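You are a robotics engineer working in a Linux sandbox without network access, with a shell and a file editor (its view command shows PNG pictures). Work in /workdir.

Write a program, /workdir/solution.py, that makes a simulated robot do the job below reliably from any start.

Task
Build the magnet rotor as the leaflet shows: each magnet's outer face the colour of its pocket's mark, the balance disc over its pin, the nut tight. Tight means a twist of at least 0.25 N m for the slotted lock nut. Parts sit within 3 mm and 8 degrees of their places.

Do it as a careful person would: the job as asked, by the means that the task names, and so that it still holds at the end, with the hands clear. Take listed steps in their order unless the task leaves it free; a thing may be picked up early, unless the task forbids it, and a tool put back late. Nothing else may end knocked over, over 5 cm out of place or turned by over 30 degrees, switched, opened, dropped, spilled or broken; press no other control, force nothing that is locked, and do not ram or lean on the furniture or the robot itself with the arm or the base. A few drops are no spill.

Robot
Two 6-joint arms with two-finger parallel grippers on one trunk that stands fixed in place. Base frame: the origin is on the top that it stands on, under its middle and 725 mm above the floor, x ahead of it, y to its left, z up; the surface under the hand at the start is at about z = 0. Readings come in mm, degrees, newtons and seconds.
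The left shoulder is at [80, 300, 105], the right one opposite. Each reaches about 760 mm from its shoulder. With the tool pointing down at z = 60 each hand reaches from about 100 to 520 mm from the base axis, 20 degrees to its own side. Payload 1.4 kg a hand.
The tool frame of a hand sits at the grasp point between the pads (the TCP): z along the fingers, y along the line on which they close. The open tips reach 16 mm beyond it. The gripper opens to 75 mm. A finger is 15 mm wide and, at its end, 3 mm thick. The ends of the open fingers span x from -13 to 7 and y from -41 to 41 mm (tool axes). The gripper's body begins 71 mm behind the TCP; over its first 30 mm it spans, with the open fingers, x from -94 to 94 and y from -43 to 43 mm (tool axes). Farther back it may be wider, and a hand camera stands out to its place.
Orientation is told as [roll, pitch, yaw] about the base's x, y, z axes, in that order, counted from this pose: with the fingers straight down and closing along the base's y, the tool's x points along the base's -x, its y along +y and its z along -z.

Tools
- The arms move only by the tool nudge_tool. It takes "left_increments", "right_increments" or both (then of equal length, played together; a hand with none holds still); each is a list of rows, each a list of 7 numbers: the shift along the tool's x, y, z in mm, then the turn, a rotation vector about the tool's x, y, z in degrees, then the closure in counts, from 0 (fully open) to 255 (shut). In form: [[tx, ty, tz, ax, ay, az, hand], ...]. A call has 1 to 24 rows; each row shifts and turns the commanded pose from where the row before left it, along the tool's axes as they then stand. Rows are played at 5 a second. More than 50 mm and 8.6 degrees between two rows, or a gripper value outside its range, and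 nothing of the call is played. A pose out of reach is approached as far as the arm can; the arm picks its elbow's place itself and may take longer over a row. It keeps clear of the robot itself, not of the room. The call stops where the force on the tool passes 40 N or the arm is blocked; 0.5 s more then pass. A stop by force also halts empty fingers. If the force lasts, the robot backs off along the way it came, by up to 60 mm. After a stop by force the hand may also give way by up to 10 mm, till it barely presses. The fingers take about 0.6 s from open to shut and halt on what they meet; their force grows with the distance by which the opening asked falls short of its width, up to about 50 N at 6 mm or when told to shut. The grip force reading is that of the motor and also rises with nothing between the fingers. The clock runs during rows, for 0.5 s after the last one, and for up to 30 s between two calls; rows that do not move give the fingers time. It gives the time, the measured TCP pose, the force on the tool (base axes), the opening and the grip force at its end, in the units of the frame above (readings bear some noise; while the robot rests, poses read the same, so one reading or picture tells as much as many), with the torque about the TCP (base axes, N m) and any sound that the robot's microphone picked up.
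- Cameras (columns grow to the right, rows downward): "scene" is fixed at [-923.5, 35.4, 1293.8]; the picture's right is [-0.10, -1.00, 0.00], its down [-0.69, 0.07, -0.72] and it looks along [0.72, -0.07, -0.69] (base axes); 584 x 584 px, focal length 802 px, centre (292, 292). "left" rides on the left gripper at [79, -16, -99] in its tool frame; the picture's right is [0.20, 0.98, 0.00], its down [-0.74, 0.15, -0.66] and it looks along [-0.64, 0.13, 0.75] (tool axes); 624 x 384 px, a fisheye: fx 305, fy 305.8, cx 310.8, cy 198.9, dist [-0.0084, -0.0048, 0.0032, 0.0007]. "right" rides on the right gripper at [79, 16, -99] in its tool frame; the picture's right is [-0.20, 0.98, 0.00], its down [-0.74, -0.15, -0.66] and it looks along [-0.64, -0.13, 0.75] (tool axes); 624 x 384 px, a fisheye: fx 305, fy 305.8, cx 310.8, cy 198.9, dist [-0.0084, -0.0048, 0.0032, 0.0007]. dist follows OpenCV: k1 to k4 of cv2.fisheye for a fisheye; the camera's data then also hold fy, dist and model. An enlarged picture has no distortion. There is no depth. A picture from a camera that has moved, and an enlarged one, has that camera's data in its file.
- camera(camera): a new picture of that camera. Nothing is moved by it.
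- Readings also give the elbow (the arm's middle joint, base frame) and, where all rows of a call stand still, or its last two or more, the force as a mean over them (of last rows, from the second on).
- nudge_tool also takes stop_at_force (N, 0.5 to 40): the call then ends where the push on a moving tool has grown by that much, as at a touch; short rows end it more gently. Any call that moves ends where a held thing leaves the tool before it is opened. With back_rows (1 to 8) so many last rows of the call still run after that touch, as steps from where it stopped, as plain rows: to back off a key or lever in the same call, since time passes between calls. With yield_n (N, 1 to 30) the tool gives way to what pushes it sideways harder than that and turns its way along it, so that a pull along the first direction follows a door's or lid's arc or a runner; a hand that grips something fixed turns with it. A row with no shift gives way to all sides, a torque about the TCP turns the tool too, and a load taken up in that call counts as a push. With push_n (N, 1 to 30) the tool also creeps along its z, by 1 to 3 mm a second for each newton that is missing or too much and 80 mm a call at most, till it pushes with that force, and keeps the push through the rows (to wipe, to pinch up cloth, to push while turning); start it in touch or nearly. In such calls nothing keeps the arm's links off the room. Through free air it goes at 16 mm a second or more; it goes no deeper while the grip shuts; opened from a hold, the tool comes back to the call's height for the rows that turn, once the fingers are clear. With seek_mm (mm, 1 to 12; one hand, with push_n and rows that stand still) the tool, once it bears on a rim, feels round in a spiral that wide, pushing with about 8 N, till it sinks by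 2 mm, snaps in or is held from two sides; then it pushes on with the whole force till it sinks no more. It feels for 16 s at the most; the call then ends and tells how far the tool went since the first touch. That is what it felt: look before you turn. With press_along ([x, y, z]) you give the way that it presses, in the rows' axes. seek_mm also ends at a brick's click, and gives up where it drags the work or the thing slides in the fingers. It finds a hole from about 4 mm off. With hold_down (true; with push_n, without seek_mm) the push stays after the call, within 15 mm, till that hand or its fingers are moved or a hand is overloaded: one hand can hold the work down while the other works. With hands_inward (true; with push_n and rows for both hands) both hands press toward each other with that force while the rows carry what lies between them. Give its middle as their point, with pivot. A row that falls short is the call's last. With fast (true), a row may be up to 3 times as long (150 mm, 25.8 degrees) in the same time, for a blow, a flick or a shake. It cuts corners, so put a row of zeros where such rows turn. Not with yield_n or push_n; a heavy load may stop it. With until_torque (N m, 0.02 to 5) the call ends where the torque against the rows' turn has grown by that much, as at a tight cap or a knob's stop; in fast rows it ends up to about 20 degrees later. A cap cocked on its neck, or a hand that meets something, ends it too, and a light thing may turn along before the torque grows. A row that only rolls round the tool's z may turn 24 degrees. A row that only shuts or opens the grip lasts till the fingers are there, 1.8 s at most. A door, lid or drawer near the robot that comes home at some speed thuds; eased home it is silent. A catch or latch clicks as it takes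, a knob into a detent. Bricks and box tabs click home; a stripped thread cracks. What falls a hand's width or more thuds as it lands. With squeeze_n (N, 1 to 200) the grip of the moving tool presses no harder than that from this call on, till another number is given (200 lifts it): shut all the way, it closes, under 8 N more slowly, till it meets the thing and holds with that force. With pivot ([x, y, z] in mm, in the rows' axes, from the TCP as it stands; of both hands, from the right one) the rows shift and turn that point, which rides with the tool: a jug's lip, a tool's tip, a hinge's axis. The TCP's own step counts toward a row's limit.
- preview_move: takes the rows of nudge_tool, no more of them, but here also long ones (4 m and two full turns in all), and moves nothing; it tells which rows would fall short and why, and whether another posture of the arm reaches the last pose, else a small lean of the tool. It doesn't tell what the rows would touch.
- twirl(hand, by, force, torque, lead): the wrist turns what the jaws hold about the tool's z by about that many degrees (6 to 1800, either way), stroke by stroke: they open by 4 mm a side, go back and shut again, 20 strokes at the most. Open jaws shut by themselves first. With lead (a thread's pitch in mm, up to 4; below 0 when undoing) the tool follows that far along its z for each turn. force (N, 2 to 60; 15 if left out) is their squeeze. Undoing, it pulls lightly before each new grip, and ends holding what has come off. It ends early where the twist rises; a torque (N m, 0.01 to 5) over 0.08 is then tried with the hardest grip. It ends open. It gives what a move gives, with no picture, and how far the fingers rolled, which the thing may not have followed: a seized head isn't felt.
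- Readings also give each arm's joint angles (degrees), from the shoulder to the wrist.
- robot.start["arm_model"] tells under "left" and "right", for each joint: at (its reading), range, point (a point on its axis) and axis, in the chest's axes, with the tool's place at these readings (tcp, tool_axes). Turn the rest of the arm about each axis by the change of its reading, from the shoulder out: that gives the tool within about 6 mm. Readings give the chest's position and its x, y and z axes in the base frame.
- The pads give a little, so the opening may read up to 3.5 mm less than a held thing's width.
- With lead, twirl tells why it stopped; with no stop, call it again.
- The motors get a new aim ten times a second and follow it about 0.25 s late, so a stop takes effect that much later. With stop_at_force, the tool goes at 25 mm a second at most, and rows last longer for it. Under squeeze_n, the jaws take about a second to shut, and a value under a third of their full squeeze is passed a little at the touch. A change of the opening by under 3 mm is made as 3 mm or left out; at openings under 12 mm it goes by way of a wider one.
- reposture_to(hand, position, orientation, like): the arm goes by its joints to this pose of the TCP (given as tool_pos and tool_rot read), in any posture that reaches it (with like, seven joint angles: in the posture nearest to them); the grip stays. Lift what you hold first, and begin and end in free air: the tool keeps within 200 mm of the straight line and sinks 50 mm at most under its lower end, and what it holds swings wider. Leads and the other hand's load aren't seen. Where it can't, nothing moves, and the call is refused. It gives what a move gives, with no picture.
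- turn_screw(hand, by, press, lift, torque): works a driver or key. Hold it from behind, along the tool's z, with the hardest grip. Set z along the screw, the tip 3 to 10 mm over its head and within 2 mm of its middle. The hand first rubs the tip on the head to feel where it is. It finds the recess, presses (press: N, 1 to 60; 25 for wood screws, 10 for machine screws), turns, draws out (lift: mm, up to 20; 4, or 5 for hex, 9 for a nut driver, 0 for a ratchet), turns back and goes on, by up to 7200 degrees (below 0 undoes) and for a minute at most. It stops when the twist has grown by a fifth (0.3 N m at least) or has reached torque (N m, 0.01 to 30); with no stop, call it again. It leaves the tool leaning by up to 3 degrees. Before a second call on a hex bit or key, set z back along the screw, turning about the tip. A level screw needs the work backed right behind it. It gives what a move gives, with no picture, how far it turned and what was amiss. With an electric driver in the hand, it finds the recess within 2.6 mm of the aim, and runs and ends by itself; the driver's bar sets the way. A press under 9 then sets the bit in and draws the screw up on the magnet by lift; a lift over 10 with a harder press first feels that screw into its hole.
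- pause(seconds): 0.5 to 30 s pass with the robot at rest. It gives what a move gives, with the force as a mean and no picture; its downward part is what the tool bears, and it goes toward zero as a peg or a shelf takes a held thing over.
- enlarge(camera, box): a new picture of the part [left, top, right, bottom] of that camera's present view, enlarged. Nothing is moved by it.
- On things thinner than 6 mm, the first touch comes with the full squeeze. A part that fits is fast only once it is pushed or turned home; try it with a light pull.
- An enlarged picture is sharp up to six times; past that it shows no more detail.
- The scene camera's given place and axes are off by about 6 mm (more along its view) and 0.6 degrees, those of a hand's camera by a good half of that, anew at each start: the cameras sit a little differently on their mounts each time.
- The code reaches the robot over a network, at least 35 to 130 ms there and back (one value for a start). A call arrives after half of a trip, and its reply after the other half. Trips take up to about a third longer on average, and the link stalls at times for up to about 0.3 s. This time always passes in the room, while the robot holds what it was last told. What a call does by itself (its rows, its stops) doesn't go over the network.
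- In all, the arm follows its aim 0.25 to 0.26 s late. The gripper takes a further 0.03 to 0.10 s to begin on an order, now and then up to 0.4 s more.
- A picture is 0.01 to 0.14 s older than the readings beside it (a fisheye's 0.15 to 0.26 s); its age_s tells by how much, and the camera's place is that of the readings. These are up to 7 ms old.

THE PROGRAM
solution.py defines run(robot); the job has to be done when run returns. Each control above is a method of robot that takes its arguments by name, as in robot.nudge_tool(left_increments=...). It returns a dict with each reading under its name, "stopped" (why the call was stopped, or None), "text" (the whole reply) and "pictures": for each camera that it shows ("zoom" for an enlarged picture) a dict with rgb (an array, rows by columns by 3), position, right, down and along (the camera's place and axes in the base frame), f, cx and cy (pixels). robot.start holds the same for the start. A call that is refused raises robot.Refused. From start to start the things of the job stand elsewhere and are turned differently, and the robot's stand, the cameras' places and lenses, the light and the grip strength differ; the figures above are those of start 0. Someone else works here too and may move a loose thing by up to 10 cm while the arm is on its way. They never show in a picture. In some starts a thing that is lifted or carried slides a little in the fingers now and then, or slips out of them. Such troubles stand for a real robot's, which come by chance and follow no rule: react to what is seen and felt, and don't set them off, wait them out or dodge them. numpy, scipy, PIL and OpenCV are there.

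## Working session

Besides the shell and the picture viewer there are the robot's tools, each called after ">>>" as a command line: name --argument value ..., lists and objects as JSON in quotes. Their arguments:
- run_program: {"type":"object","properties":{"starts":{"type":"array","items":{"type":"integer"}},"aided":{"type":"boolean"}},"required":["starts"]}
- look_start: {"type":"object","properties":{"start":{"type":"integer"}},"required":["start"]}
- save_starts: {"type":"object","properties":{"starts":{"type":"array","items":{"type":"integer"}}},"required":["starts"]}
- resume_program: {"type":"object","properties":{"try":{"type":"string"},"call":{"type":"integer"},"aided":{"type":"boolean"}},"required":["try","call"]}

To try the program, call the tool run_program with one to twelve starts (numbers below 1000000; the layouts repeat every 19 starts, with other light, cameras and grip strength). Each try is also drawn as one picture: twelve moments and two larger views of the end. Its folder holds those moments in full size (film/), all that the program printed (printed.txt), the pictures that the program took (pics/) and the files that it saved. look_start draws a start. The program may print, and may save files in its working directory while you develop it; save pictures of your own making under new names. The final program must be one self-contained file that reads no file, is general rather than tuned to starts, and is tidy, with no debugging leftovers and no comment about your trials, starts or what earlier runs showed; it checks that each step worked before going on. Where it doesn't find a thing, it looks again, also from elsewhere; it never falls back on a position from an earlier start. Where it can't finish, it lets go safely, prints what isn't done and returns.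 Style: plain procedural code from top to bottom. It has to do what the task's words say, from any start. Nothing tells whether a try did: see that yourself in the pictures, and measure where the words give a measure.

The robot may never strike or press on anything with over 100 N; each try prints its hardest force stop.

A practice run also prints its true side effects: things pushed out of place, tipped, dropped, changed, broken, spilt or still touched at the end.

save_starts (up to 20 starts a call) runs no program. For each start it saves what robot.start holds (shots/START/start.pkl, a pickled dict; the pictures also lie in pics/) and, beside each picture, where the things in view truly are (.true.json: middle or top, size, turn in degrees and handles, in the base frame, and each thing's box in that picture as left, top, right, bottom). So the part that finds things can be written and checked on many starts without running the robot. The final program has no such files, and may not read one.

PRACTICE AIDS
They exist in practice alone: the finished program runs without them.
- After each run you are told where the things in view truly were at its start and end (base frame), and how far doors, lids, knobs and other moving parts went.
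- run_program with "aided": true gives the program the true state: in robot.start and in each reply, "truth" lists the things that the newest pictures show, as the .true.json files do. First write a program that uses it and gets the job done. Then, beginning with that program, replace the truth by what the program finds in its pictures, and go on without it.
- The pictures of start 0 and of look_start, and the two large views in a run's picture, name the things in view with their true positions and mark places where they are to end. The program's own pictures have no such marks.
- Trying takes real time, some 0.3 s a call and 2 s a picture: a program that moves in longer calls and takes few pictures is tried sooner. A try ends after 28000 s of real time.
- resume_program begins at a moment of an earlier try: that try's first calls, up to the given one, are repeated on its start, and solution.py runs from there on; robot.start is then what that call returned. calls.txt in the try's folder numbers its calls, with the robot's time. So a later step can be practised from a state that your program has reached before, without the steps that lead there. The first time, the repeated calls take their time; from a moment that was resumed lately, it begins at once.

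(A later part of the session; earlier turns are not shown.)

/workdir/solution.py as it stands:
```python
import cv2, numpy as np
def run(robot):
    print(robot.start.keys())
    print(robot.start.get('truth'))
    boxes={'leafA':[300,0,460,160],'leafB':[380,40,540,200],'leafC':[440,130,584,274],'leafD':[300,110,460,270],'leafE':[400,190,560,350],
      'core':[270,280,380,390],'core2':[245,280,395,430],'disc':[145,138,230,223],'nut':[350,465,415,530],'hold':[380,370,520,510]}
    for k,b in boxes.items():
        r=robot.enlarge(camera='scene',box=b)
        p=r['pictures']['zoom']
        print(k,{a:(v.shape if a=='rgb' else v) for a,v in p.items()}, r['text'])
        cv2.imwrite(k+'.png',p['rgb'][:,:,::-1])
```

>>> run_program --starts '[5]' --aided true

```text
start 5: the program ran to its end; ended at 1 s after 10 calls; force stops 0; side effects: none; picture: runs/002_start5/film.png
truly, at the start (base frame, mm): rotor magnet middle [203.0, -150.0, 27.0], turned -12.0 degrees; rotor magnet middle [216.0, -87.0, 27.0], turned 168.0 degrees; rotor magnet middle [250.0, -159.0, 27.0], turned -12.0 degrees; rotor magnet middle [263.0, -97.0, 27.0], turned -12.0 degrees; rotor magnet middle [534.0, -299.0, 27.0], turned 115.0 degrees; rotor magnet middle [592.0, -272.0, 27.0], turned -65.0 degrees; rotor magnet middle [554.0, -342.0, 27.0], turned -65.0 degrees; rotor magnet middle [612.0, -315.0, 27.0], turned 115.0 degrees; balance disc middle [148.0, 63.0, 9.0], turned 82.0 degrees; slotted lock nut middle [504.0, -403.0, 7.0], turned 71.0 degrees; leaflet middle [539.0, 49.0, 133.0], turned -44.0 degrees; rotor core middle [403.0, -233.0, 84.0], turned -45.0 degrees; magnet holder middle [233.0, -123.0, 10.0], turned -12.0 degrees
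truly, at the end (base frame, mm): rotor magnet middle [203.0, -150.0, 27.0], turned -12.0 degrees; rotor magnet middle [216.0, -87.0, 27.0], turned 168.0 degrees; rotor magnet middle [250.0, -159.0, 27.0], turned -12.0 degrees; rotor magnet middle [263.0, -97.0, 27.0], turned -12.0 degrees; rotor magnet middle [534.0, -299.0, 27.0], turned 115.0 degrees; rotor magnet middle [592.0, -272.0, 27.0], turned -65.0 degrees; rotor magnet middle [554.0, -342.0, 27.0], turned -65.0 degrees; rotor magnet middle [612.0, -315.0, 27.0], turned 115.0 degrees; balance disc middle [148.0, 63.0, 9.0], turned 82.0 degrees; slotted lock nut middle [504.0, -403.0, 7.0], turned 71.0 degrees; leaflet middle [539.0, 49.0, 133.0], turned -44.0 degrees; rotor core middle [403.0, -233.0, 84.0], turned -45.0 degrees; magnet holder middle [233.0, -123.0, 10.0], turned -12.0 degrees
, 3)} 3.65 times; it has an f, cx and cy of its own
leafC {'position': array([ 449.7, -744.5,  946.7]), 'right': array([0.9877, 0.1561, 0.    ]), 'down': array([ 0.1301, -0.8232, -0.5527]), 'along': array([-0.0862,  0.5459, -0.8334]), 'f': 3253.6, 'cx': -600.2, 'cy': 657.0, 'age_s': 0.05, 'rgb': (584, 584, 3)} 4.06 times; it has an f, cx and cy of its own
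leafD {'position': array([ 449.7, -744.5,  946.7]), 'right': array([0.9877, 0.1561, 0.    ]), 'down': array([ 0.1301, -0.8232, -0.5527]), 'along': array([-0.0862,  0.5459, -0.8334]), 'f': 2928.3, 'cx': -29.2, 'cy': 664.3, 'age_s': 0.083, 'rgb': (584, 584, 3)} 3.65 times; it has an f, cx and cy of its own
leafE {'position': array([ 449.7, -744.5,  946.7]), 'right': array([0.9877, 0.1561, 0.    ]), 'down': array([ 0.1301, -0.8232, -0.5527]), 'along': array([-0.0862,  0.5459, -0.8334]), 'f': 2928.3, 'cx': -394.2, 'cy': 372.3, 'age_s': 0.107, 'rgb': (584, 584, 3)} 3.65 times; it has an f, cx and cy of its own
core {'position': array([ 449.7, -744.5,  946.7]), 'right': array([0.9877, 0.1561, 0.    ]), 'down': array([ 0.1301, -0.8232, -0.5527]), 'along': array([-0.0862,  0.5459, -0.8334]), 'f': 4259.3, 'cx': 116.8, 'cy': 63.7, 'age_s': 0.073, 'rgb': (584, 584, 3)} 5.31 times; it has an f, cx and cy of its own
core2 {'position': array([ 449.7, -744.5,  946.7]), 'right': array([0.9877, 0.1561, 0.    ]), 'down': array([ 0.1301, -0.8232, -0.5527]), 'along': array([-0.0862,  0.5459, -0.8334]), 'f': 3123.5, 'cx': 183.0, 'cy': 46.7, 'age_s': 0.106, 'rgb': (584, 584, 3)} 3.89 times; it has an f, cx and cy of its own
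disc {'position': array([ 449.7, -744.5,  946.7]), 'right': array([0.9877, 0.1561, 0.    ]), 'down': array([ 0.1301, -0.8232, -0.5527]), 'along': array([-0.0862,  0.5459, -0.8334]), 'f': 5512.0, 'cx': 1010.0, 'cy': 1058.1, 'age_s': 0.053, 'rgb': (584, 584, 3)} 6.87 times; it has an f, cx and cy of its own
nut {'position': array([ 449.7, -744.5,  946.7]), 'right': array([0.9877, 0.1561, 0.    ]), 'down': array([ 0.1301, -0.8232, -0.5527]), 'along': array([-0.0862,  0.5459, -0.8334]), 'f': 7208.0, 'cx': -521.1, 'cy': -1554.3, 'age_s': 0.086, 'rgb': (584, 584, 3)} 8.98 times; it has an f, cx and cy of its own
hold {'position': array([ 449.7, -744.5,  946.7]), 'right': array([0.9877, 0.1561, 0.    ]), 'down': array([ 0.1301, -0.8232, -0.5527]), 'along': array([-0.0862,  0.5459, -0.8334]), 'f': 3346.6, 'cx': -367.1, 'cy': -325.4, 'age_s': 0.11, 'rgb': (584, 584, 3)} 4.17 times; it has an f, cx and cy of its own
```

```bash
cd /workdir; ls runs/002_start5 runs/002_start5/*/ ; head -c 1500 runs/002_start5/printed.txt; cat runs/002_start5/calls.txt; cat > mont.py <<'EOF'
import sys,cv2,numpy as np
def mont(ims,cols,out=None,scale=1):
    h=max(i.shape[0] for i in ims);w=max(i.shape[1] for i in ims)
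    rows=(len(ims)+cols-1)//cols
    M=np.zeros((rows*h,cols*w,3),np.uint8)
    for k,i in enumerate(ims):
        M[k//cols*h:k//cols*h+i.shape[0],k%cols*w:k%cols*w+i.shape[1]]=i
    if scale!=1: M=cv2.resize(M,None,fx=scale,fy=scale,interpolation=cv2.INTER_AREA if scale<1 else cv2.INTER_CUBIC)
    if out: cv2.imwrite(out,M)
    return M
if __name__=='__main__':
    mont([cv2.imread(f) for f in sys.argv[4:]],int(sys.argv[2]),sys.argv[1],float(sys.argv[3]))
EOF
cd runs/002_start5; python3 ../../mont.py ../../tmp/a.png 2 1 leafA.png leafB.png leafC.png leafD.png;  python3 ../../mont.py ../../tmp/b.png 2 1 core.png disc.png nut.png hold.png
```

```text
runs/002_start5:
calls.txt
core.png
core2.png
disc.png
film
film.png
hold.png
leafA.png
leafB.png
leafC.png
leafD.png
leafE.png
nut.png
pics
printed.txt
solution.py

runs/002_start5/film/:
00_0s.png
01_0s.png
02_0s.png
03_0s.png
04_0s.png
05_0s.png
06_1s.png
07_1s.png
08_1s.png
09_1s.png
10_1s.png
11_1s.png

runs/002_start5/pics/:
000_left.json
000_left.png
000_right.json
000_right.png
000_scene.json
000_scene.png
001_zoom.json
001_zoom.png
002_zoom.json
002_zoom.png
003_zoom.json
003_zoom.png
004_zoom.json
004_zoom.png
005_zoom.json
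005_zoom.png
006_zoom.json
006_zoom.png
007_zoom.json
007_zoom.png
008_zoom.json
008_zoom.png
009_zoom.json
009_zoom.png
010_zoom.json
010_zoom.png
dict_keys(['stopped', 'text', 'time', 'left_tool_pos', 'left_tool_rot', 'left_force', 'left_moment', 'left_width', 'left_gripper_force', 'left_joint angles', 'left_elbow', 'right_tool_pos', 'right_tool_rot', 'right_force', 'right_moment', 'right_width', 'right_gripper_force', 'right_joint angles', 'right_elbow', 'chest position', 'chest axes', 'truth', 'pictures', 'arm_model'])
[{'name': 'rotor magnet', 'centre': [203.0, -150.0, 27.0], 'size': [8.0, 26.0, 45.0], 'yaw': -12.0, 'tilt': 0, 'foot_top_z': [5.0, 50.0]}, {'name': 'rotor magnet', 'centre': [216.0, -87.0, 27.0], 'size': [8.0, 26.0, 45.0], 'yaw': 168.0, 'tilt': 0, 'foot_top_z': [5.0, 50.0]}, {'name': 'rotor magnet', 'centre': [250.0, -159.0, 27.0], 'size': [8.0, 26.0, 45.0], 'yaw': -12.0, 'tilt': 0, 'foot_top_z': [5.0, 50.0]}, {'name': 'rotor magnet', 'centre': [263.0, -97.0, 27.0], 'size': [8.0, 26.0, 45.0], 'yaw': -12.0, 'tilt': 0, 'foot_top_z': [5.0, 50.0]}, {'name': 'rotor magnet', 'centre': [534.0, -299.0, 27.0], 'size': [8.0, 26.0, 45.0], 'yaw': 115.0, 'tilt': 0, 'foot_top_z': [5.0, 50.0]}, {'name': 'rotor magnet', 'centre': [592.0, -272.0, 27.0], 'size': [8.0, 26.0, 45.0], 'yaw': -65.0, 'tilt': 0, 'foot_top_z': [5.0, 50.0]}, {'name': 'rotor magnet', 'centre': [554.0, -342.0, 27.0], 'size': [8.0, 26.0, 45.0], 'yaw': -65.0, 'tilt': 0, 'foot_top_z': [5.0, 50.0]}, {'name': 'rotor magnet', 'centre': [612.0, -315.0, 27.0], 'size': [8.0, 26.0, 45.0], 'yaw': 115.0, 'tilt': 0, 'foot_top_z': [5.0, 50.0]}, {'name': 'balanc1 0.1 s enlarge
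2 0.2 s enlarge
3 0.3 s enlarge
4 0.4 s enlarge
5 0.5 s enlarge
6 0.6 s enlarge
7 0.7 s enlarge
8 0.8 s enlarge
9 0.9 s enlarge
10 1.0 s enlarge
```

View /workdir/tmp/a.png

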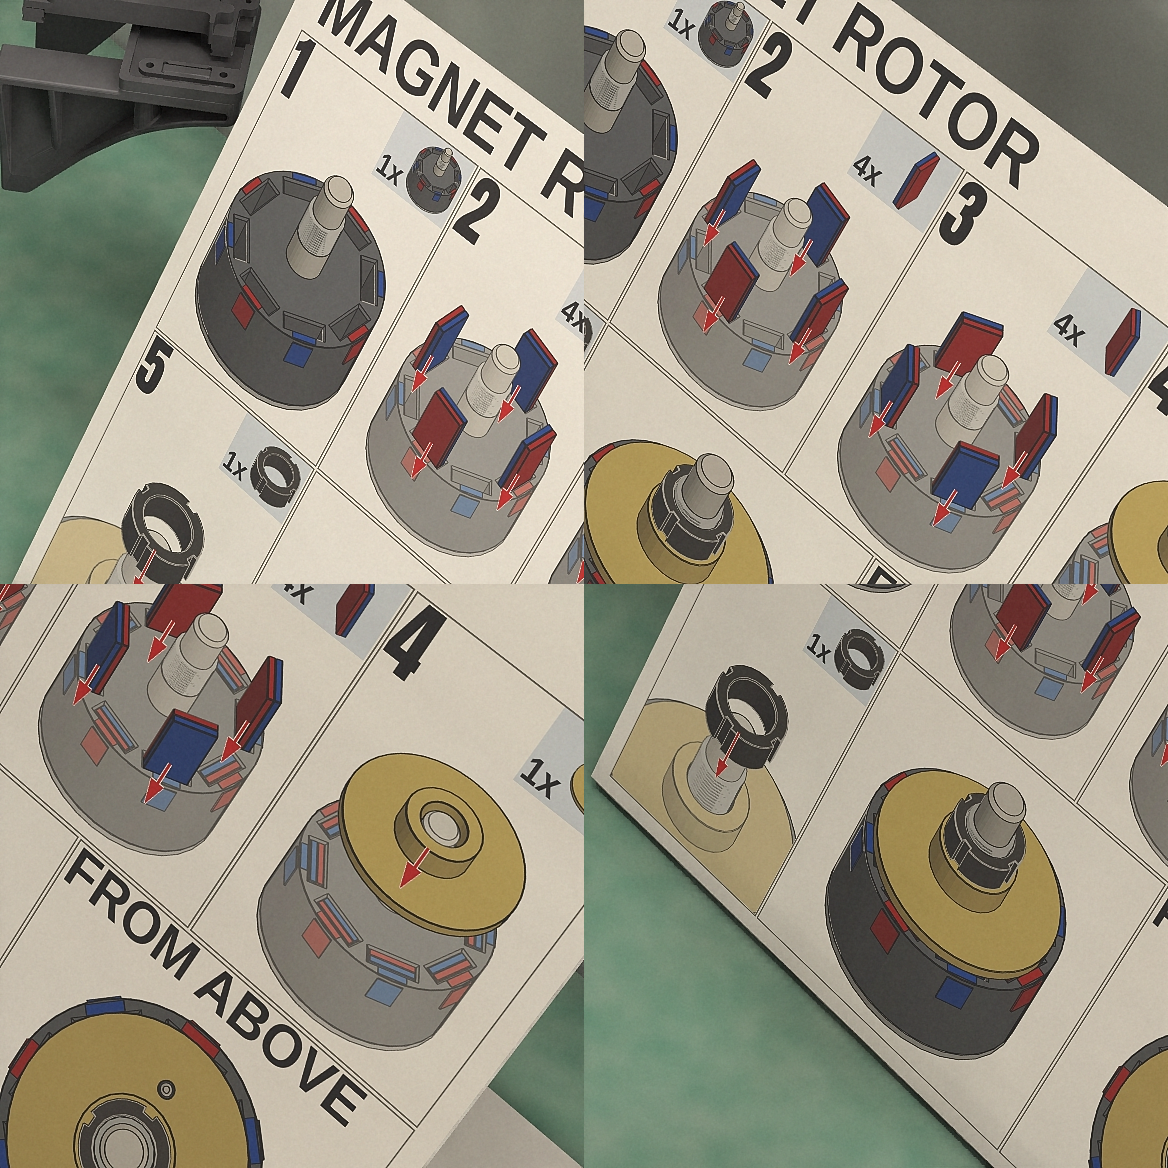

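View /workdir/tmp/b.png

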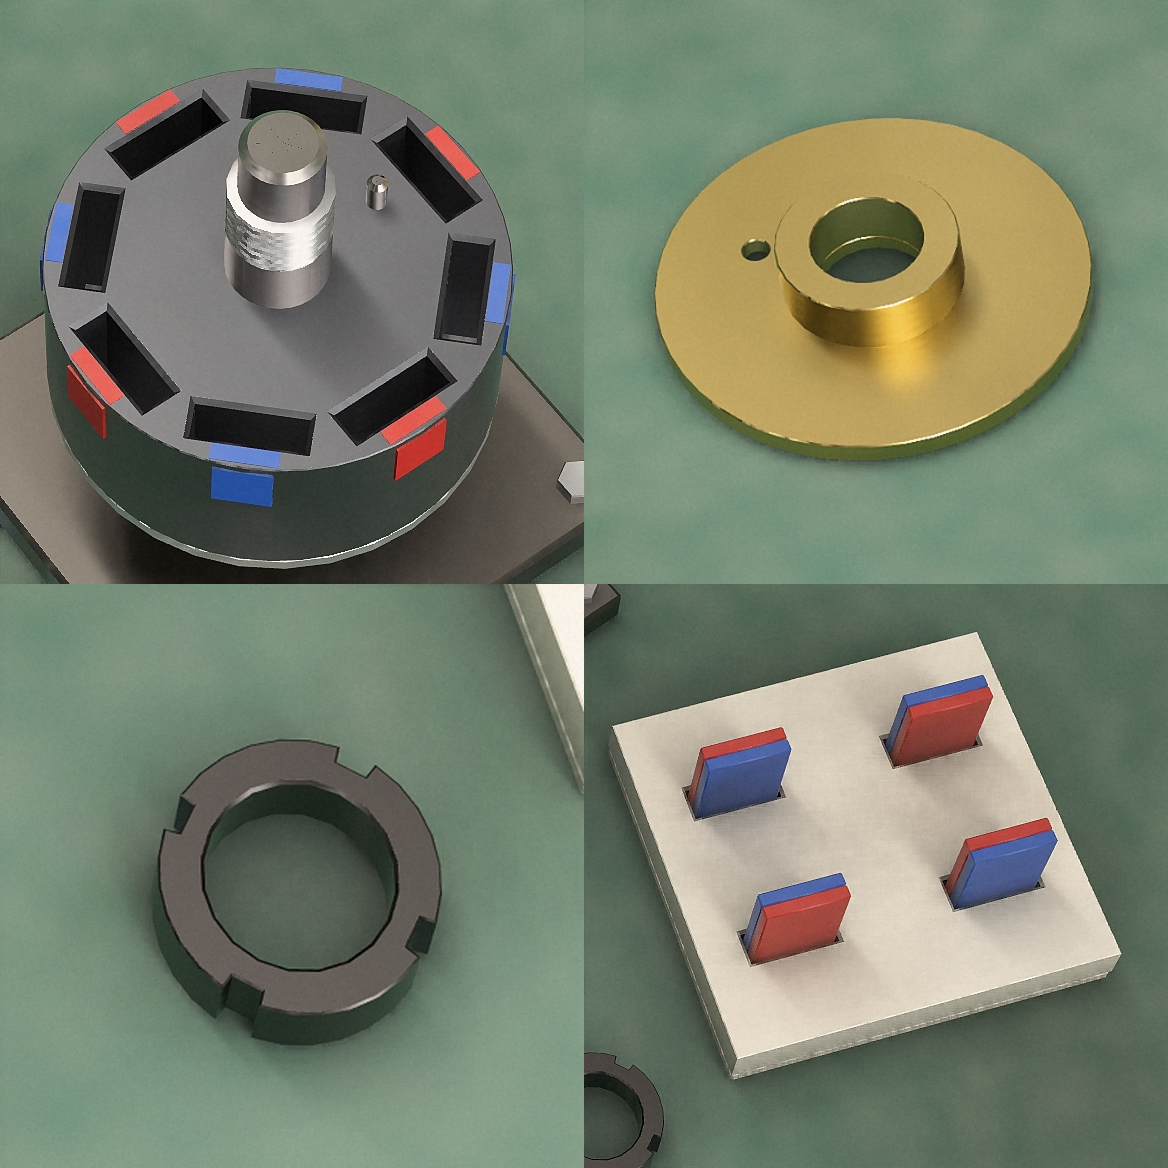

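```bash
cd /workdir; cat > kin0.py <<'EOF'
import numpy as np, pickle
from scipy.spatial.transform import Rotation as Rot
def model(s,h):
    m=s['arm_model'][h]
    P=np.array(m['point'])+s['chest position'];A=np.array(m['axis']);q0=np.array(m['at'])
    T=np.eye(4);T[:3,:3]=np.array(m['tool_axes']).T;T[:3,3]=np.array(m['tcp'])+s['chest position']
    return P,A,q0,T,np.array(m['range'])
def fk(M,q):
    P,A,q0,T0,_=M
    G=np.eye(4);pts=[];ax=[]
    for p,a,d in zip(P,A,q-q0):
        pts.append(G[:3,:3]@p+G[:3,3]);ax.append(G[:3,:3]@a)
        R=Rot.from_rotvec(a*np.radians(d)).as_matrix();H=np.eye(4);H[:3,:3]=R;H[:3,3]=p-R@p
        G=G@H
    return G@T0,np.array(pts),np.array(ax)
if __name__=='__main__':
  np.set_printoptions(precision=2,suppress=True,linewidth=150)
  for st in (0,5,8):
    s=pickle.load(open(f'shots/{st}/start.pkl','rb'))
    for h in('left','right'):
        M=model(s,h)
        T,p,a=fk(M,np.array([0,0,0,90,90,90,0.]))
        print(st,h,M[2]);print(T[:3]);print(np.hstack([p,a]))
EOF
python3 kin0.py
```

```text
0 left [  0.67 -21.28   0.   111.57  61.31  89.78   0.68]
[[ -1.     0.     0.   281.15]
 [ -0.     1.     0.   299.93]
 [ -0.     0.    -1.   188.73]]
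[[ 60.1  299.9   64.1    0.     0.    -1.  ]
 [ 80.1  299.83 105.     0.     1.     0.  ]
 [ 80.1  299.83 105.     0.     0.     0.  ]
 [ 80.1  299.9  369.     0.     1.    -0.  ]
 [325.12 299.87 429.04   0.     1.    -0.  ]
 [364.59 299.89 355.06   1.    -0.     0.  ]
 [325.16 299.92 319.77  -0.    -0.     1.  ]]
0 right [ 0.41 25.35  0.   73.72 81.8  89.64  0.6 ]
[[  -1.      0.     -0.    281.13]
 [   0.      1.      0.   -300.11]
 [   0.     -0.     -1.    188.68]]
[[  60.1  -300.1    64.1     0.      0.      1.  ]
 [  80.1  -300.04  105.      0.      1.      0.  ]
 [  80.1  -300.04  105.      0.      0.      0.  ]
 [  80.06 -300.05  369.01    0.      1.      0.  ]
 [ 325.08 -300.04  428.98    0.      1.      0.  ]
 [ 364.61 -300.12  354.97   -1.      0.      0.  ]
 [ 325.14 -300.15  319.67   -0.      0.     -1.  ]]
5 left [  0.54   3.78   0.   100.03  76.35  89.74   0.68]
[[ -1.    -0.     0.   280.94]
 [ -0.     1.    -0.   299.98]
 [ -0.    -0.    -1.   188.66]]
[[ 59.9  300.    64.     0.     0.    -1.  ]
 [ 79.9  299.99 104.9   -0.     1.     0.  ]
 [ 79.9  299.99 104.9    0.     0.     0.  ]
 [ 79.89 299.95 368.97  -0.     1.    -0.  ]
 [324.86 300.03 428.99  -0.     1.     0.  ]
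 [364.37 300.   355.     1.     0.    -0.  ]
 [324.87 299.99 319.68  -0.     0.     1.  ]]
5 right [-58.27   1.92   0.   102.11  75.57  90.57 -58.16]
[[  -1.      0.      0.    280.91]
 [  -0.      1.     -0.   -300.05]
 [   0.     -0.     -1.    188.61]]
[[  59.9  -300.     64.      0.      0.      1.  ]
 [  79.88 -300.01  104.9    -0.      1.      0.  ]
 [  79.88 -300.01  104.9     0.      0.      0.  ]
 [  79.89 -299.96  368.95   -0.      1.     -0.  ]
 [ 324.91 -300.04  428.94   -0.      1.     -0.  ]
 [ 364.41 -299.97  354.96   -1.     -0.     -0.  ]
 [ 324.88 -300.02  319.63    0.     -0.     -1.  ]]
8 left [  0.75 -21.3    0.   111.61  61.22  89.81   0.62]
[[ -1.     0.    -0.   280.92]
 [  0.     1.     0.   300.04]
 [  0.    -0.    -1.   188.71]]
[[ 60.   300.1   64.1    0.     0.    -1.  ]
 [ 80.   300.06 105.     0.     1.     0.  ]
 [ 80.   300.06 105.     0.     0.     0.  ]
 [ 80.   300.1  369.04   0.     1.    -0.  ]
 [325.   300.01 429.06   0.     1.    -0.  ]
 [364.47 300.03 354.99   1.    -0.    -0.  ]
 [325.   300.11 319.74   0.    -0.     1.  ]]
8 right [ 0.5  25.48  0.   73.61 81.74 89.48  0.56]
[[  -1.      0.      0.    281.  ]
 [   0.      1.     -0.   -299.89]
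 [  -0.     -0.     -1.    188.73]]
[[  60.   -299.9    64.1     0.      0.      1.  ]
 [  80.   -299.87  105.     -0.      1.      0.  ]
 [  80.   -299.87  105.      0.      0.      0.  ]
 [  79.9  -299.87  369.04   -0.      1.      0.  ]
 [ 324.92 -299.87  429.     -0.      1.      0.  ]
 [ 364.49 -299.9   355.07   -1.     -0.     -0.  ]
 [ 325.   -299.87  319.79    0.     -0.     -1.  ]]
```

>>> save_starts --starts '[19,20,22,24,38,41,43,1000,1001,1002]'

```text
shots/19: start.pkl, pics/000_scene.true.json, pics/000_right.true.json, pics/000_left.true.json
shots/20: start.pkl, pics/000_scene.true.json, pics/000_right.true.json, pics/000_left.true.json
shots/22: start.pkl, pics/000_scene.true.json, pics/000_right.true.json, pics/000_left.true.json
shots/24: start.pkl, pics/000_scene.true.json, pics/000_right.true.json, pics/000_left.true.json
shots/38: start.pkl, pics/000_scene.true.json, pics/000_right.true.json, pics/000_left.true.json
shots/41: start.pkl, pics/000_scene.true.json, pics/000_right.true.json, pics/000_left.true.json
shots/43: start.pkl, pics/000_scene.true.json, pics/000_right.true.json, pics/000_left.true.json
shots/1000: start.pkl, pics/000_scene.true.json, pics/000_right.true.json, pics/000_left.true.json
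shots/1001: start.pkl, pics/000_scene.true.json, pics/000_right.true.json, pics/000_left.true.json
shots/1002: start.pkl, pics/000_scene.true.json, pics/000_right.true.json, pics/000_left.true.json
```

```bash
cd /workdir; cat > lst.py <<'EOF'
import json,pickle,sys
for i in map(int,sys.argv[1:]):
    T={}
    for c in ['scene','left','right']:
        for t in json.load(open(f'shots/{i}/pics/000_{c}.true.json'))['things']:
            T[(t['name'],tuple(t['centre']))]=t
    s=pickle.load(open(f'shots/{i}/start.pkl','rb'))
    print(i,i%19,'nmag',sum(k[0]=='rotor magnet' for k in T),' | '.join(f"{k[0].split()[-1]} {int(k[1][0])},{int(k[1][1])} y{int(t['yaw'])}" for k,t in sorted(T.items()) if k[0] not in('rotor magnet',) and 'seal' not in k[0]),s['pictures']['scene']['position'],s['pictures']['scene']['f'], [int(t['yaw']) for k,t in sorted(T.items()) if k[0]=='rotor magnet'])
EOF
python3 lst.py 0 19 38 1 20 3 22 41 5 24 43 12 1000 13 1001 14 1002
cat > reach.py <<'EOF'
from kin0 import *
from scipy.optimize import least_squares
s=pickle.load(open('shots/0/start.pkl','rb'));M=model(s,'right')
R0=np.diag([-1,1,-1.])
def ik(p,R):
    idx=[0,1,3,4,5,6]
    lo,hi=M[4][idx].T
    def f(x):
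        q=np.zeros(7);q[idx]=x;T=fk(M,q)[0]
        return np.r_[T[:3,3]-p,Rot.from_matrix(T[:3,:3]@R.T).as_rotvec()*200]
    r=least_squares(f,[0,20,80,70,90,0],bounds=(lo,hi))
    return r.cost<0.5,r.x
for roll in (0,90):
  print('roll',roll)
  for z in (10,40,80,110,130,150,170,190,220):
    row=[]
    for r in range(150,701,50):
        for t in range(0,90,3):
            R=Rot.from_euler('y',-t,degrees=True).as_matrix()@Rot.from_euler('z',roll,degrees=True).as_matrix()@R0
            if ik(np.array([60+r,-300,z]),R)[0]: break
        row.append(t)
    print(z,row)
EOF
python3 reach.py
```

```text
0 0 nmag 7 disc 108,112 y-24 | leaflet 507,100 y-37 | holder 260,22 y-63 | holder 495,-234 y-52 | core 332,-163 y-45 | nut 534,-491 y102 [-923.5   35.4 1293.8] 802.3 [-63, 117, -63, 128, -52, -52, 128]
19 0 nmag 7 disc 108,112 y-24 | leaflet 507,100 y-37 | holder 260,22 y-63 | holder 495,-234 y-52 | core 332,-163 y-45 | nut 534,-491 y102 [  601.  -1208.9   852.9] 802.3 [-63, 117, -63, 128, -52, -52, 128]
38 0 nmag 8 disc 108,112 y-24 | leaflet 507,100 y-37 | holder 260,22 y-63 | holder 495,-234 y-52 | core 332,-163 y-45 | nut 534,-491 y102 [-1081.5   201.2  1018.5] 802.3 [-63, -63, 117, -63, 128, -52, -52, 128]
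1 1 nmag 7 disc 171,77 y135 | leaflet 517,0 y-51 | holder 196,-84 y-56 | holder 495,-276 y-40 | core 332,-163 y-45 [-923.4  125.  1300.6] 802.3 [-56, -56, -56, 140, -40, -40, 140]
20 1 nmag 7 disc 171,77 y135 | leaflet 517,0 y-51 | holder 196,-84 y-56 | holder 495,-276 y-40 | core 332,-163 y-45 [-940.6  156.4 1270.6] 802.3 [-56, -56, -56, 140, -40, -40, 140]
3 3 nmag 8 disc 694,-142 y165 | leaflet 436,-365 y-174 | holder 148,-1 y176 | holder 513,108 y-158 | core 350,-20 y180 | nut 155,-166 y-18 [1242.6  609.4 1536.3] 802.3 [-4, 176, 176, -4, -158, -158, -158, 22]
22 3 nmag 8 disc 694,-142 y165 | leaflet 436,-365 y-174 | holder 148,-1 y176 | holder 513,108 y-158 | core 350,-20 y180 | nut 155,-166 y-18 [1382.2  573.7  821.7] 802.3 [-4, 176, 176, -4, -158, -158, -158, 22]
41 3 nmag 8 disc 694,-142 y165 | leaflet 436,-365 y-174 | holder 148,-1 y176 | holder 513,108 y-158 | core 350,-20 y180 | nut 155,-166 y-18 [935.  465.7 830.4] 695.1 [-4, 176, 176, -4, -158, -158, -158, 22]
5 5 nmag 8 disc 148,63 y82 | leaflet 539,49 y-44 | holder 233,-123 y-12 | core 403,-233 y-45 | nut 504,-403 y71 [ 449.7 -744.5  946.7] 802.3 [-12, 168, -12, -12, 115, -65, -65, 115]
24 5 nmag 8 disc 148,63 y82 | leaflet 539,49 y-44 | holder 233,-123 y-12 | core 403,-233 y-45 | nut 504,-403 y71 [ 447.2 -969.5  687.2] 772.4 [-12, 168, -12, -12, 115, -65, -65, 115]
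43 5 nmag 8 disc 148,63 y82 | leaflet 539,49 y-44 | holder 233,-123 y-12 | core 403,-233 y-45 | nut 504,-403 y71 [ 520.6 -858.8  815.8] 802.3 [-12, 168, -12, -12, 115, -65, -65, 115]
12 12 nmag 8 disc 189,-7 y-151 | leaflet 513,54 y-54 | holder 324,-112 y-41 | holder 483,-399 y-50 | core 403,-233 y-45 | nut 662,-212 y-69 [  360.2 -1046.   1130.1] 802.3 [-41, -41, 139, -41, 130, -50, -50, 130]
1000 12 nmag 8 disc 189,-7 y-151 | leaflet 513,54 y-54 | holder 324,-112 y-41 | holder 483,-399 y-50 | core 403,-233 y-45 | nut 662,-212 y-69 [  413.9 -1276.6  1459.1] 802.3 [-41, -41, 139, -41, 130, -50, -50, 130]
13 13 nmag 8 disc 538,450 y-35 | holder 376,343 y-103 | tray 198,-453 y-135 | core 332,163 y-135 | nut 379,16 y-58 [ 901.7 2021.7 1371.5] 802.3 [-114, 66, 66, -114, -103, -103, -103, 77]
1001 13 nmag 8 disc 538,450 y-35 | holder 376,343 y-103 | tray 198,-453 y-135 | core 332,163 y-135 | nut 379,16 y-58 [611.7 894.2 846.3] 623.7 [-114, 66, 66, -114, -103, -103, -103, 77]
14 14 nmag 8 disc 543,480 y62 | leaflet 586,12 y-116 | holder 229,-2 y-141 | holder 358,369 y-133 | core 332,163 y-135 | nut 79,-121 y120 [-454.1 -468.   991.3] 802.3 [-141, 39, 39, -141, -133, -133, -133, 47]
1002 14 nmag 8 disc 543,480 y62 | leaflet 586,12 y-116 | holder 229,-2 y-141 | holder 358,369 y-133 | core 332,163 y-135 | nut 79,-121 y120 [-161.8 -297.1  842.3] 613.2 [-141, 39, 39, -141, -133, -133, -133, 47]
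roll 0
10 [0, 0, 0, 0, 0, 0, 0, 9, 21, 30, 42, 57]
40 [0, 0, 0, 0, 0, 0, 0, 9, 21, 33, 45, 57]
80 [0, 0, 0, 0, 0, 0, 6, 15, 27, 36, 48, 60]
110 [0, 0, 0, 0, 0, 0, 9, 18, 30, 39, 51, 63]
130 [0, 0, 0, 0, 0, 3, 12, 21, 30, 42, 51, 63]
150 [0, 0, 0, 0, 3, 6, 15, 24, 33, 42, 54, 66]
170 [0, 0, 0, 0, 6, 12, 18, 27, 36, 45, 57, 69]
190 [9, 3, 3, 6, 9, 15, 21, 30, 39, 48, 60, 69]
220 [18, 12, 12, 12, 15, 18, 24, 33, 42, 51, 63, 75]
roll 90
10 [0, 0, 0, 0, 0, 0, 0, 0, 9, 21, 33, 45]
40 [0, 0, 0, 0, 0, 0, 0, 0, 12, 24, 36, 48]
80 [0, 0, 0, 0, 0, 0, 0, 6, 15, 27, 39, 51]
110 [0, 0, 0, 0, 0, 0, 3, 9, 18, 30, 39, 54]
130 [0, 0, 0, 0, 0, 0, 6, 12, 21, 30, 42, 54]
150 [0, 0, 0, 0, 0, 3, 9, 15, 24, 33, 45, 57]
170 [6, 0, 0, 0, 3, 6, 9, 18, 27, 36, 48, 60]
190 [12, 6, 3, 3, 6, 9, 15, 21, 30, 39, 48, 60]
220 [21, 15, 12, 9, 12, 15, 18, 24, 33, 42, 54, 66]
```

```bash
cd /workdir; cat > explib.py <<'EOF'
import cv2, numpy as np, pickle, time
from scipy.spatial.transform import Rotation as Rot
np.set_printoptions(precision=2,suppress=True,linewidth=170)
R0=np.diag([-1.,1,-1])
def rot(r,p,y): return Rot.from_euler('xyz',[r,p,y],degrees=True).as_matrix()@R0
def pose(p,R):
    T=np.eye(4);T[:3,:3]=R;T[:3,3]=p;return T
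def read(r,h): return pose(r[h+'_tool_pos'],rot(*r[h+'_tool_rot']))
def rows(A,B,g,mm=40,deg=8,n=None):
    d=B[:3,3]-A[:3,3];w=Rot.from_matrix(A[:3,:3].T@B[:3,:3]).as_rotvec()
    n=n or max(1,int(np.ceil(max(np.linalg.norm(d)/mm,np.degrees(np.linalg.norm(w))/deg))))
    out=[]
    for i in range(n):
        R=A[:3,:3]@Rot.from_rotvec(w*i/n).as_matrix()
        out.append([*(R.T@d/n),*np.degrees(w/n),g])
    return [[float(v) for v in r] for r in out]
S={}
LOG=[]
def init(robot):
    S['robot']=robot;S['r']=robot.start
    for h in('left','right'):
        S[h]=read(robot.start,h);S[h+'g']=0
def show(tag,h):
    r=S['r'];T=read(r,h);C=S[h]
    print(tag,'t',r['time'],'err',T[:3,3]-C[:3,3],np.degrees(Rot.from_matrix(T[:3,:3]@C[:3,:3].T).as_rotvec()),'pos',T[:3,3],'F',r[h+'_force'],'M',r[h+'_moment'],'w',r[h+'_width'],r[h+'_gripper_force'],'q',r[h+'_joint angles'],r['stopped'])
def go(h,T,g=None,mm=40,deg=8,tag='',hold=0,**kw):
    if g is not None: S[h+'g']=g
    rs=rows(S[h],T,S[h+'g'],mm,deg)+[[0,0,0,0,0,0,S[h+'g']]]*hold
    for i in range(0,len(rs),24):
        S['r']=S['robot'].nudge_tool(**{h+'_increments':rs[i:i+24]},**kw)
    S[h]=T.copy();show(tag,h)
    return S['r']
def keep(tag,r):
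    LOG.append((tag,{k:v for k,v in r.items()},{k:v for k,v in S['r'].items() if k!='pictures'}))
def dump(): pickle.dump(LOG,open('log.pkl','wb'))
EOF
cat > exp.py <<'EOF'
def run(robot):
    init(robot);h='right'
    t=time.time()
    r=go(h,pose([396,-296,200],rot(0,-20,0)),tag='up')
    print(r.keys(),r['text'],r.get('pictures',{}).keys(),time.time()-t)
    r=go(h,pose([332,-163,200],rot(0,-20,20)),tag='over')
    t=time.time()
    r=robot.camera(camera=h);keep('c',r);print(r.keys(),r['text'],time.time()-t)
    t=time.time()
    r=robot.enlarge(camera=h,box=[200,20,420,240]);keep('z',r);print(r['text'],time.time()-t,{k:v for k,v in r['pictures']['zoom'].items() if k!='rgb'},r['pictures']['zoom']['rgb'].shape)
    r=robot.enlarge(camera=h,box=[100,20,520,280]);keep('z',r);print(r['text'],time.time()-t,{k:v for k,v in r['pictures']['zoom'].items() if k!='rgb'},r['pictures']['zoom']['rgb'].shape)
    T=S[h].copy()
    for k in range(3):
      for d in (1,1,1,1,-1,-1,-1,-1,-1,-1,2,2,-2):
        T[k,3]+=d;go(h,T,tag=f'step{k} {d}')
    go(h,T,g=255,hold=4,tag='shut')
    r=robot.camera(camera=h);keep('c',r)
    r=robot.enlarge(camera=h,box=[200,80,420,300]);keep('z',r)
    for g in (240,220,200,150,100,50,0):
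        go(h,T,g=g,hold=2,tag=f'g{g}')
    S['r']=robot.pause(seconds=2);show('pause',h)
    dump()
EOF
cat explib.py exp.py > solution.py
```

```text
(no output)
```

>>> run_program --starts '[0]' --aided true

```text
start 0: the program ran to its end; ended at 53 s after 55 calls; force stops 0; side effects: none; picture: runs/004_start0/film.png
truly, at the start (base frame, mm): rotor magnet middle [220.0, 29.0, 27.0], turned -63.0 degrees; rotor magnet middle [278.0, 57.0, 27.0], turned 117.0 degrees; rotor magnet middle [299.0, 14.0, 27.0], turned -63.0 degrees; rotor magnet middle [455.0, -235.0, 27.0], turned 128.0 degrees; rotor magnet middle [506.0, -196.0, 27.0], turned -52.0 degrees; rotor magnet middle [485.0, -273.0, 27.0], turned -52.0 degrees; rotor magnet middle [535.0, -234.0, 27.0], turned 128.0 degrees; balance disc middle [108.0, 112.0, 9.0], turned -24.0 degrees; slotted lock nut middle [534.0, -491.0, 7.0], turned 102.0 degrees; rotor core middle [332.0, -163.0, 84.0], turned -45.0 degrees; magnet holder middle [495.0, -234.0, 10.0], turned -52.0 degrees; leaflet middle [507.0, 100.0, 133.0], turned -37.0 degrees; magnet holder middle [260.0, 22.0, 10.0], turned -63.0 degrees
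truly, at the end (base frame, mm): rotor magnet middle [220.0, 29.0, 27.0], turned -63.0 degrees; rotor magnet middle [278.0, 57.0, 27.0], turned 117.0 degrees; rotor magnet middle [242.0, -14.0, 27.0], turned -63.0 degrees; rotor magnet middle [299.0, 14.0, 27.0], turned -63.0 degrees; rotor magnet middle [455.0, -235.0, 27.0], turned 128.0 degrees; rotor magnet middle [506.0, -196.0, 27.0], turned -52.0 degrees; rotor magnet middle [485.0, -273.0, 27.0], turned -52.0 degrees; rotor magnet middle [535.0, -234.0, 27.0], turned 128.0 degrees; balance disc middle [108.0, 112.0, 9.0], turned -24.0 degrees; slotted lock nut middle [534.0, -491.0, 7.0], turned 102.0 degrees; rotor core middle [332.0, -163.0, 84.0], turned -45.0 degrees; magnet holder middle [495.0, -234.0, 10.0], turned -52.0 degrees; magnet holder middle [260.0, 22.0, 10.0], turned -63.0 degrees; leaflet middle [507.0, 100.0, 133.0], turned -37.0 degrees
 86.3, 73.1, 92.3, 6.6] None
step2 -1 t 33.5 err [-0.2  0.6  0.9] [0.09 0.03 0.13] pos [ 331.8 -162.4  199.9] F [3.8, 1.5, 3.8] M [0.01, 0.07, 0.02] w 75.0 0.0 q [27.1, 0.5, 0.0, 86.8, 72.9, 92.3, 6.7] None
step2 -1 t 34.5 err [-0.2  0.5  1.8] [0.09 0.03 0.03] pos [ 331.8 -162.5  199.8] F [1.9, 0.8, 2.8] M [0.01, 0.05, 0.06] w 75.0 0.1 q [27.1, 0.5, 0.0, 86.8, 72.9, 92.3, 6.7] None
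step2 2 t 35.4 err [-0.1  0.4 -0.3] [0.09 0.03 0.03] pos [ 331.9 -162.6  199.7] F [0.8, 0.2, 0.2] M [0.03, 0.01, -0.01] w 75.0 0.0 q [27.1, 0.5, 0.0, 86.7, 72.9, 92.3, 6.6] None
step2 2 t 36.3 err [-0.1  0.3 -1.8] [0.09 0.03 0.03] pos [ 331.9 -162.7  200.2] F [-4.4, -2.0, -5.9] M [0.06, -0.04, 0.03] w 75.0 0.1 q [27.1, 0.5, 0.0, 86.6, 73.0, 92.3, 6.6] None
step2 -2 t 37.2 err [0.5 0.  0.8] [ 0.21 -0.03 -0.03] pos [ 332.5 -163.   200.8] F [2.1, 0.7, 3.8] M [-0.01, 0.09, -0.01] w 75.0 0.2 q [27.0, 0.5, 0.0, 86.6, 73.0, 92.3, 6.6] None
shut t 39.3 err [0.4 0.  0.8] [ 0.03 -0.09  0.  ] pos [ 332.4 -163.   200.8] F [0.7, 1.5, 0.9] M [0.02, 0.02, -0.05] w 0.0 38.3 q [27.0, 0.5, 0.0, 86.6, 73.0, 92.4, 6.6] None
g240 t 41.1 err [0.4 0.  0.7] [ 0.03 -0.09  0.  ] pos [ 332.4 -163.   200.7] F [0.3, 0.2, 1.3] M [-0.01, 0.0, 0.01] w 3.9 0.1 q [27.0, 0.5, 0.0, 86.6, 73.0, 92.4, 6.6] None
g220 t 42.5 err [0.3 0.  0.7] [ 0.03 -0.09  0.  ] pos [ 332.3 -163.   200.7] F [0.2, 1.0, 1.6] M [0.0, 0.0, 0.02] w 9.9 0.0 q [27.0, 0.5, 0.0, 86.6, 73.0, 92.4, 6.6] None
g200 t 44.0 err [0.3 0.  0.6] [ 0.03 -0.09  0.  ] pos [ 332.3 -163.   200.6] F [0.9, 0.4, 2.4] M [-0.02, 0.04, -0.02] w 16.1 0.0 q [27.0, 0.5, 0.0, 86.6, 73.0, 92.4, 6.6] None
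g150 t 45.5 err [0.3 0.  0.6] [ 0.03 -0.09  0.  ] pos [ 332.3 -163.   200.6] F [-0.4, 0.0, -0.1] M [-0.03, 0.03, 0.01] w 31.1 0.1 q [27.0, 0.5, 0.0, 86.6, 73.0, 92.4, 6.6] None
g100 t 46.9 err [0.3 0.  0.6] [ 0.03 -0.09  0.  ] pos [ 332.3 -163.   200.6] F [1.4, 0.2, 0.5] M [-0.03, 0.01, 0.01] w 46.0 0.1 q [27.0, 0.5, 0.0, 86.6, 73.0, 92.4, 6.6] None
g50 t 48.4 err [0.3 0.  0.6] [ 0.03 -0.09  0.  ] pos [ 332.3 -163.   200.6] F [-0.5, 0.2, -0.1] M [0.01, 0.01, 0.01] w 60.0 0.0 q [27.0, 0.5, 0.0, 86.6, 73.0, 92.4, 6.6] None
g0 t 49.9 err [0.3 0.  0.6] [ 0.03 -0.09  0.  ] pos [ 332.3 -163.   200.6] F [-0.1, 0.8, -0.7] M [-0.01, 0.03, 0.02] w 75.0 0.0 q [27.0, 0.5, 0.0, 86.6, 73.0, 92.4, 6.6] None
pause t 52.5 err [0.3 0.  0.6] [ 0.03 -0.09  0.  ] pos [ 332.3 -163.   200.6] F [-0.3, 0.1, 0.2] M [-0.01, -0.01, -0.01] w 75.0 0.0 q [27.0, 0.5, 0.0, 86.6, 73.0, 92.4, 6.6] None
```

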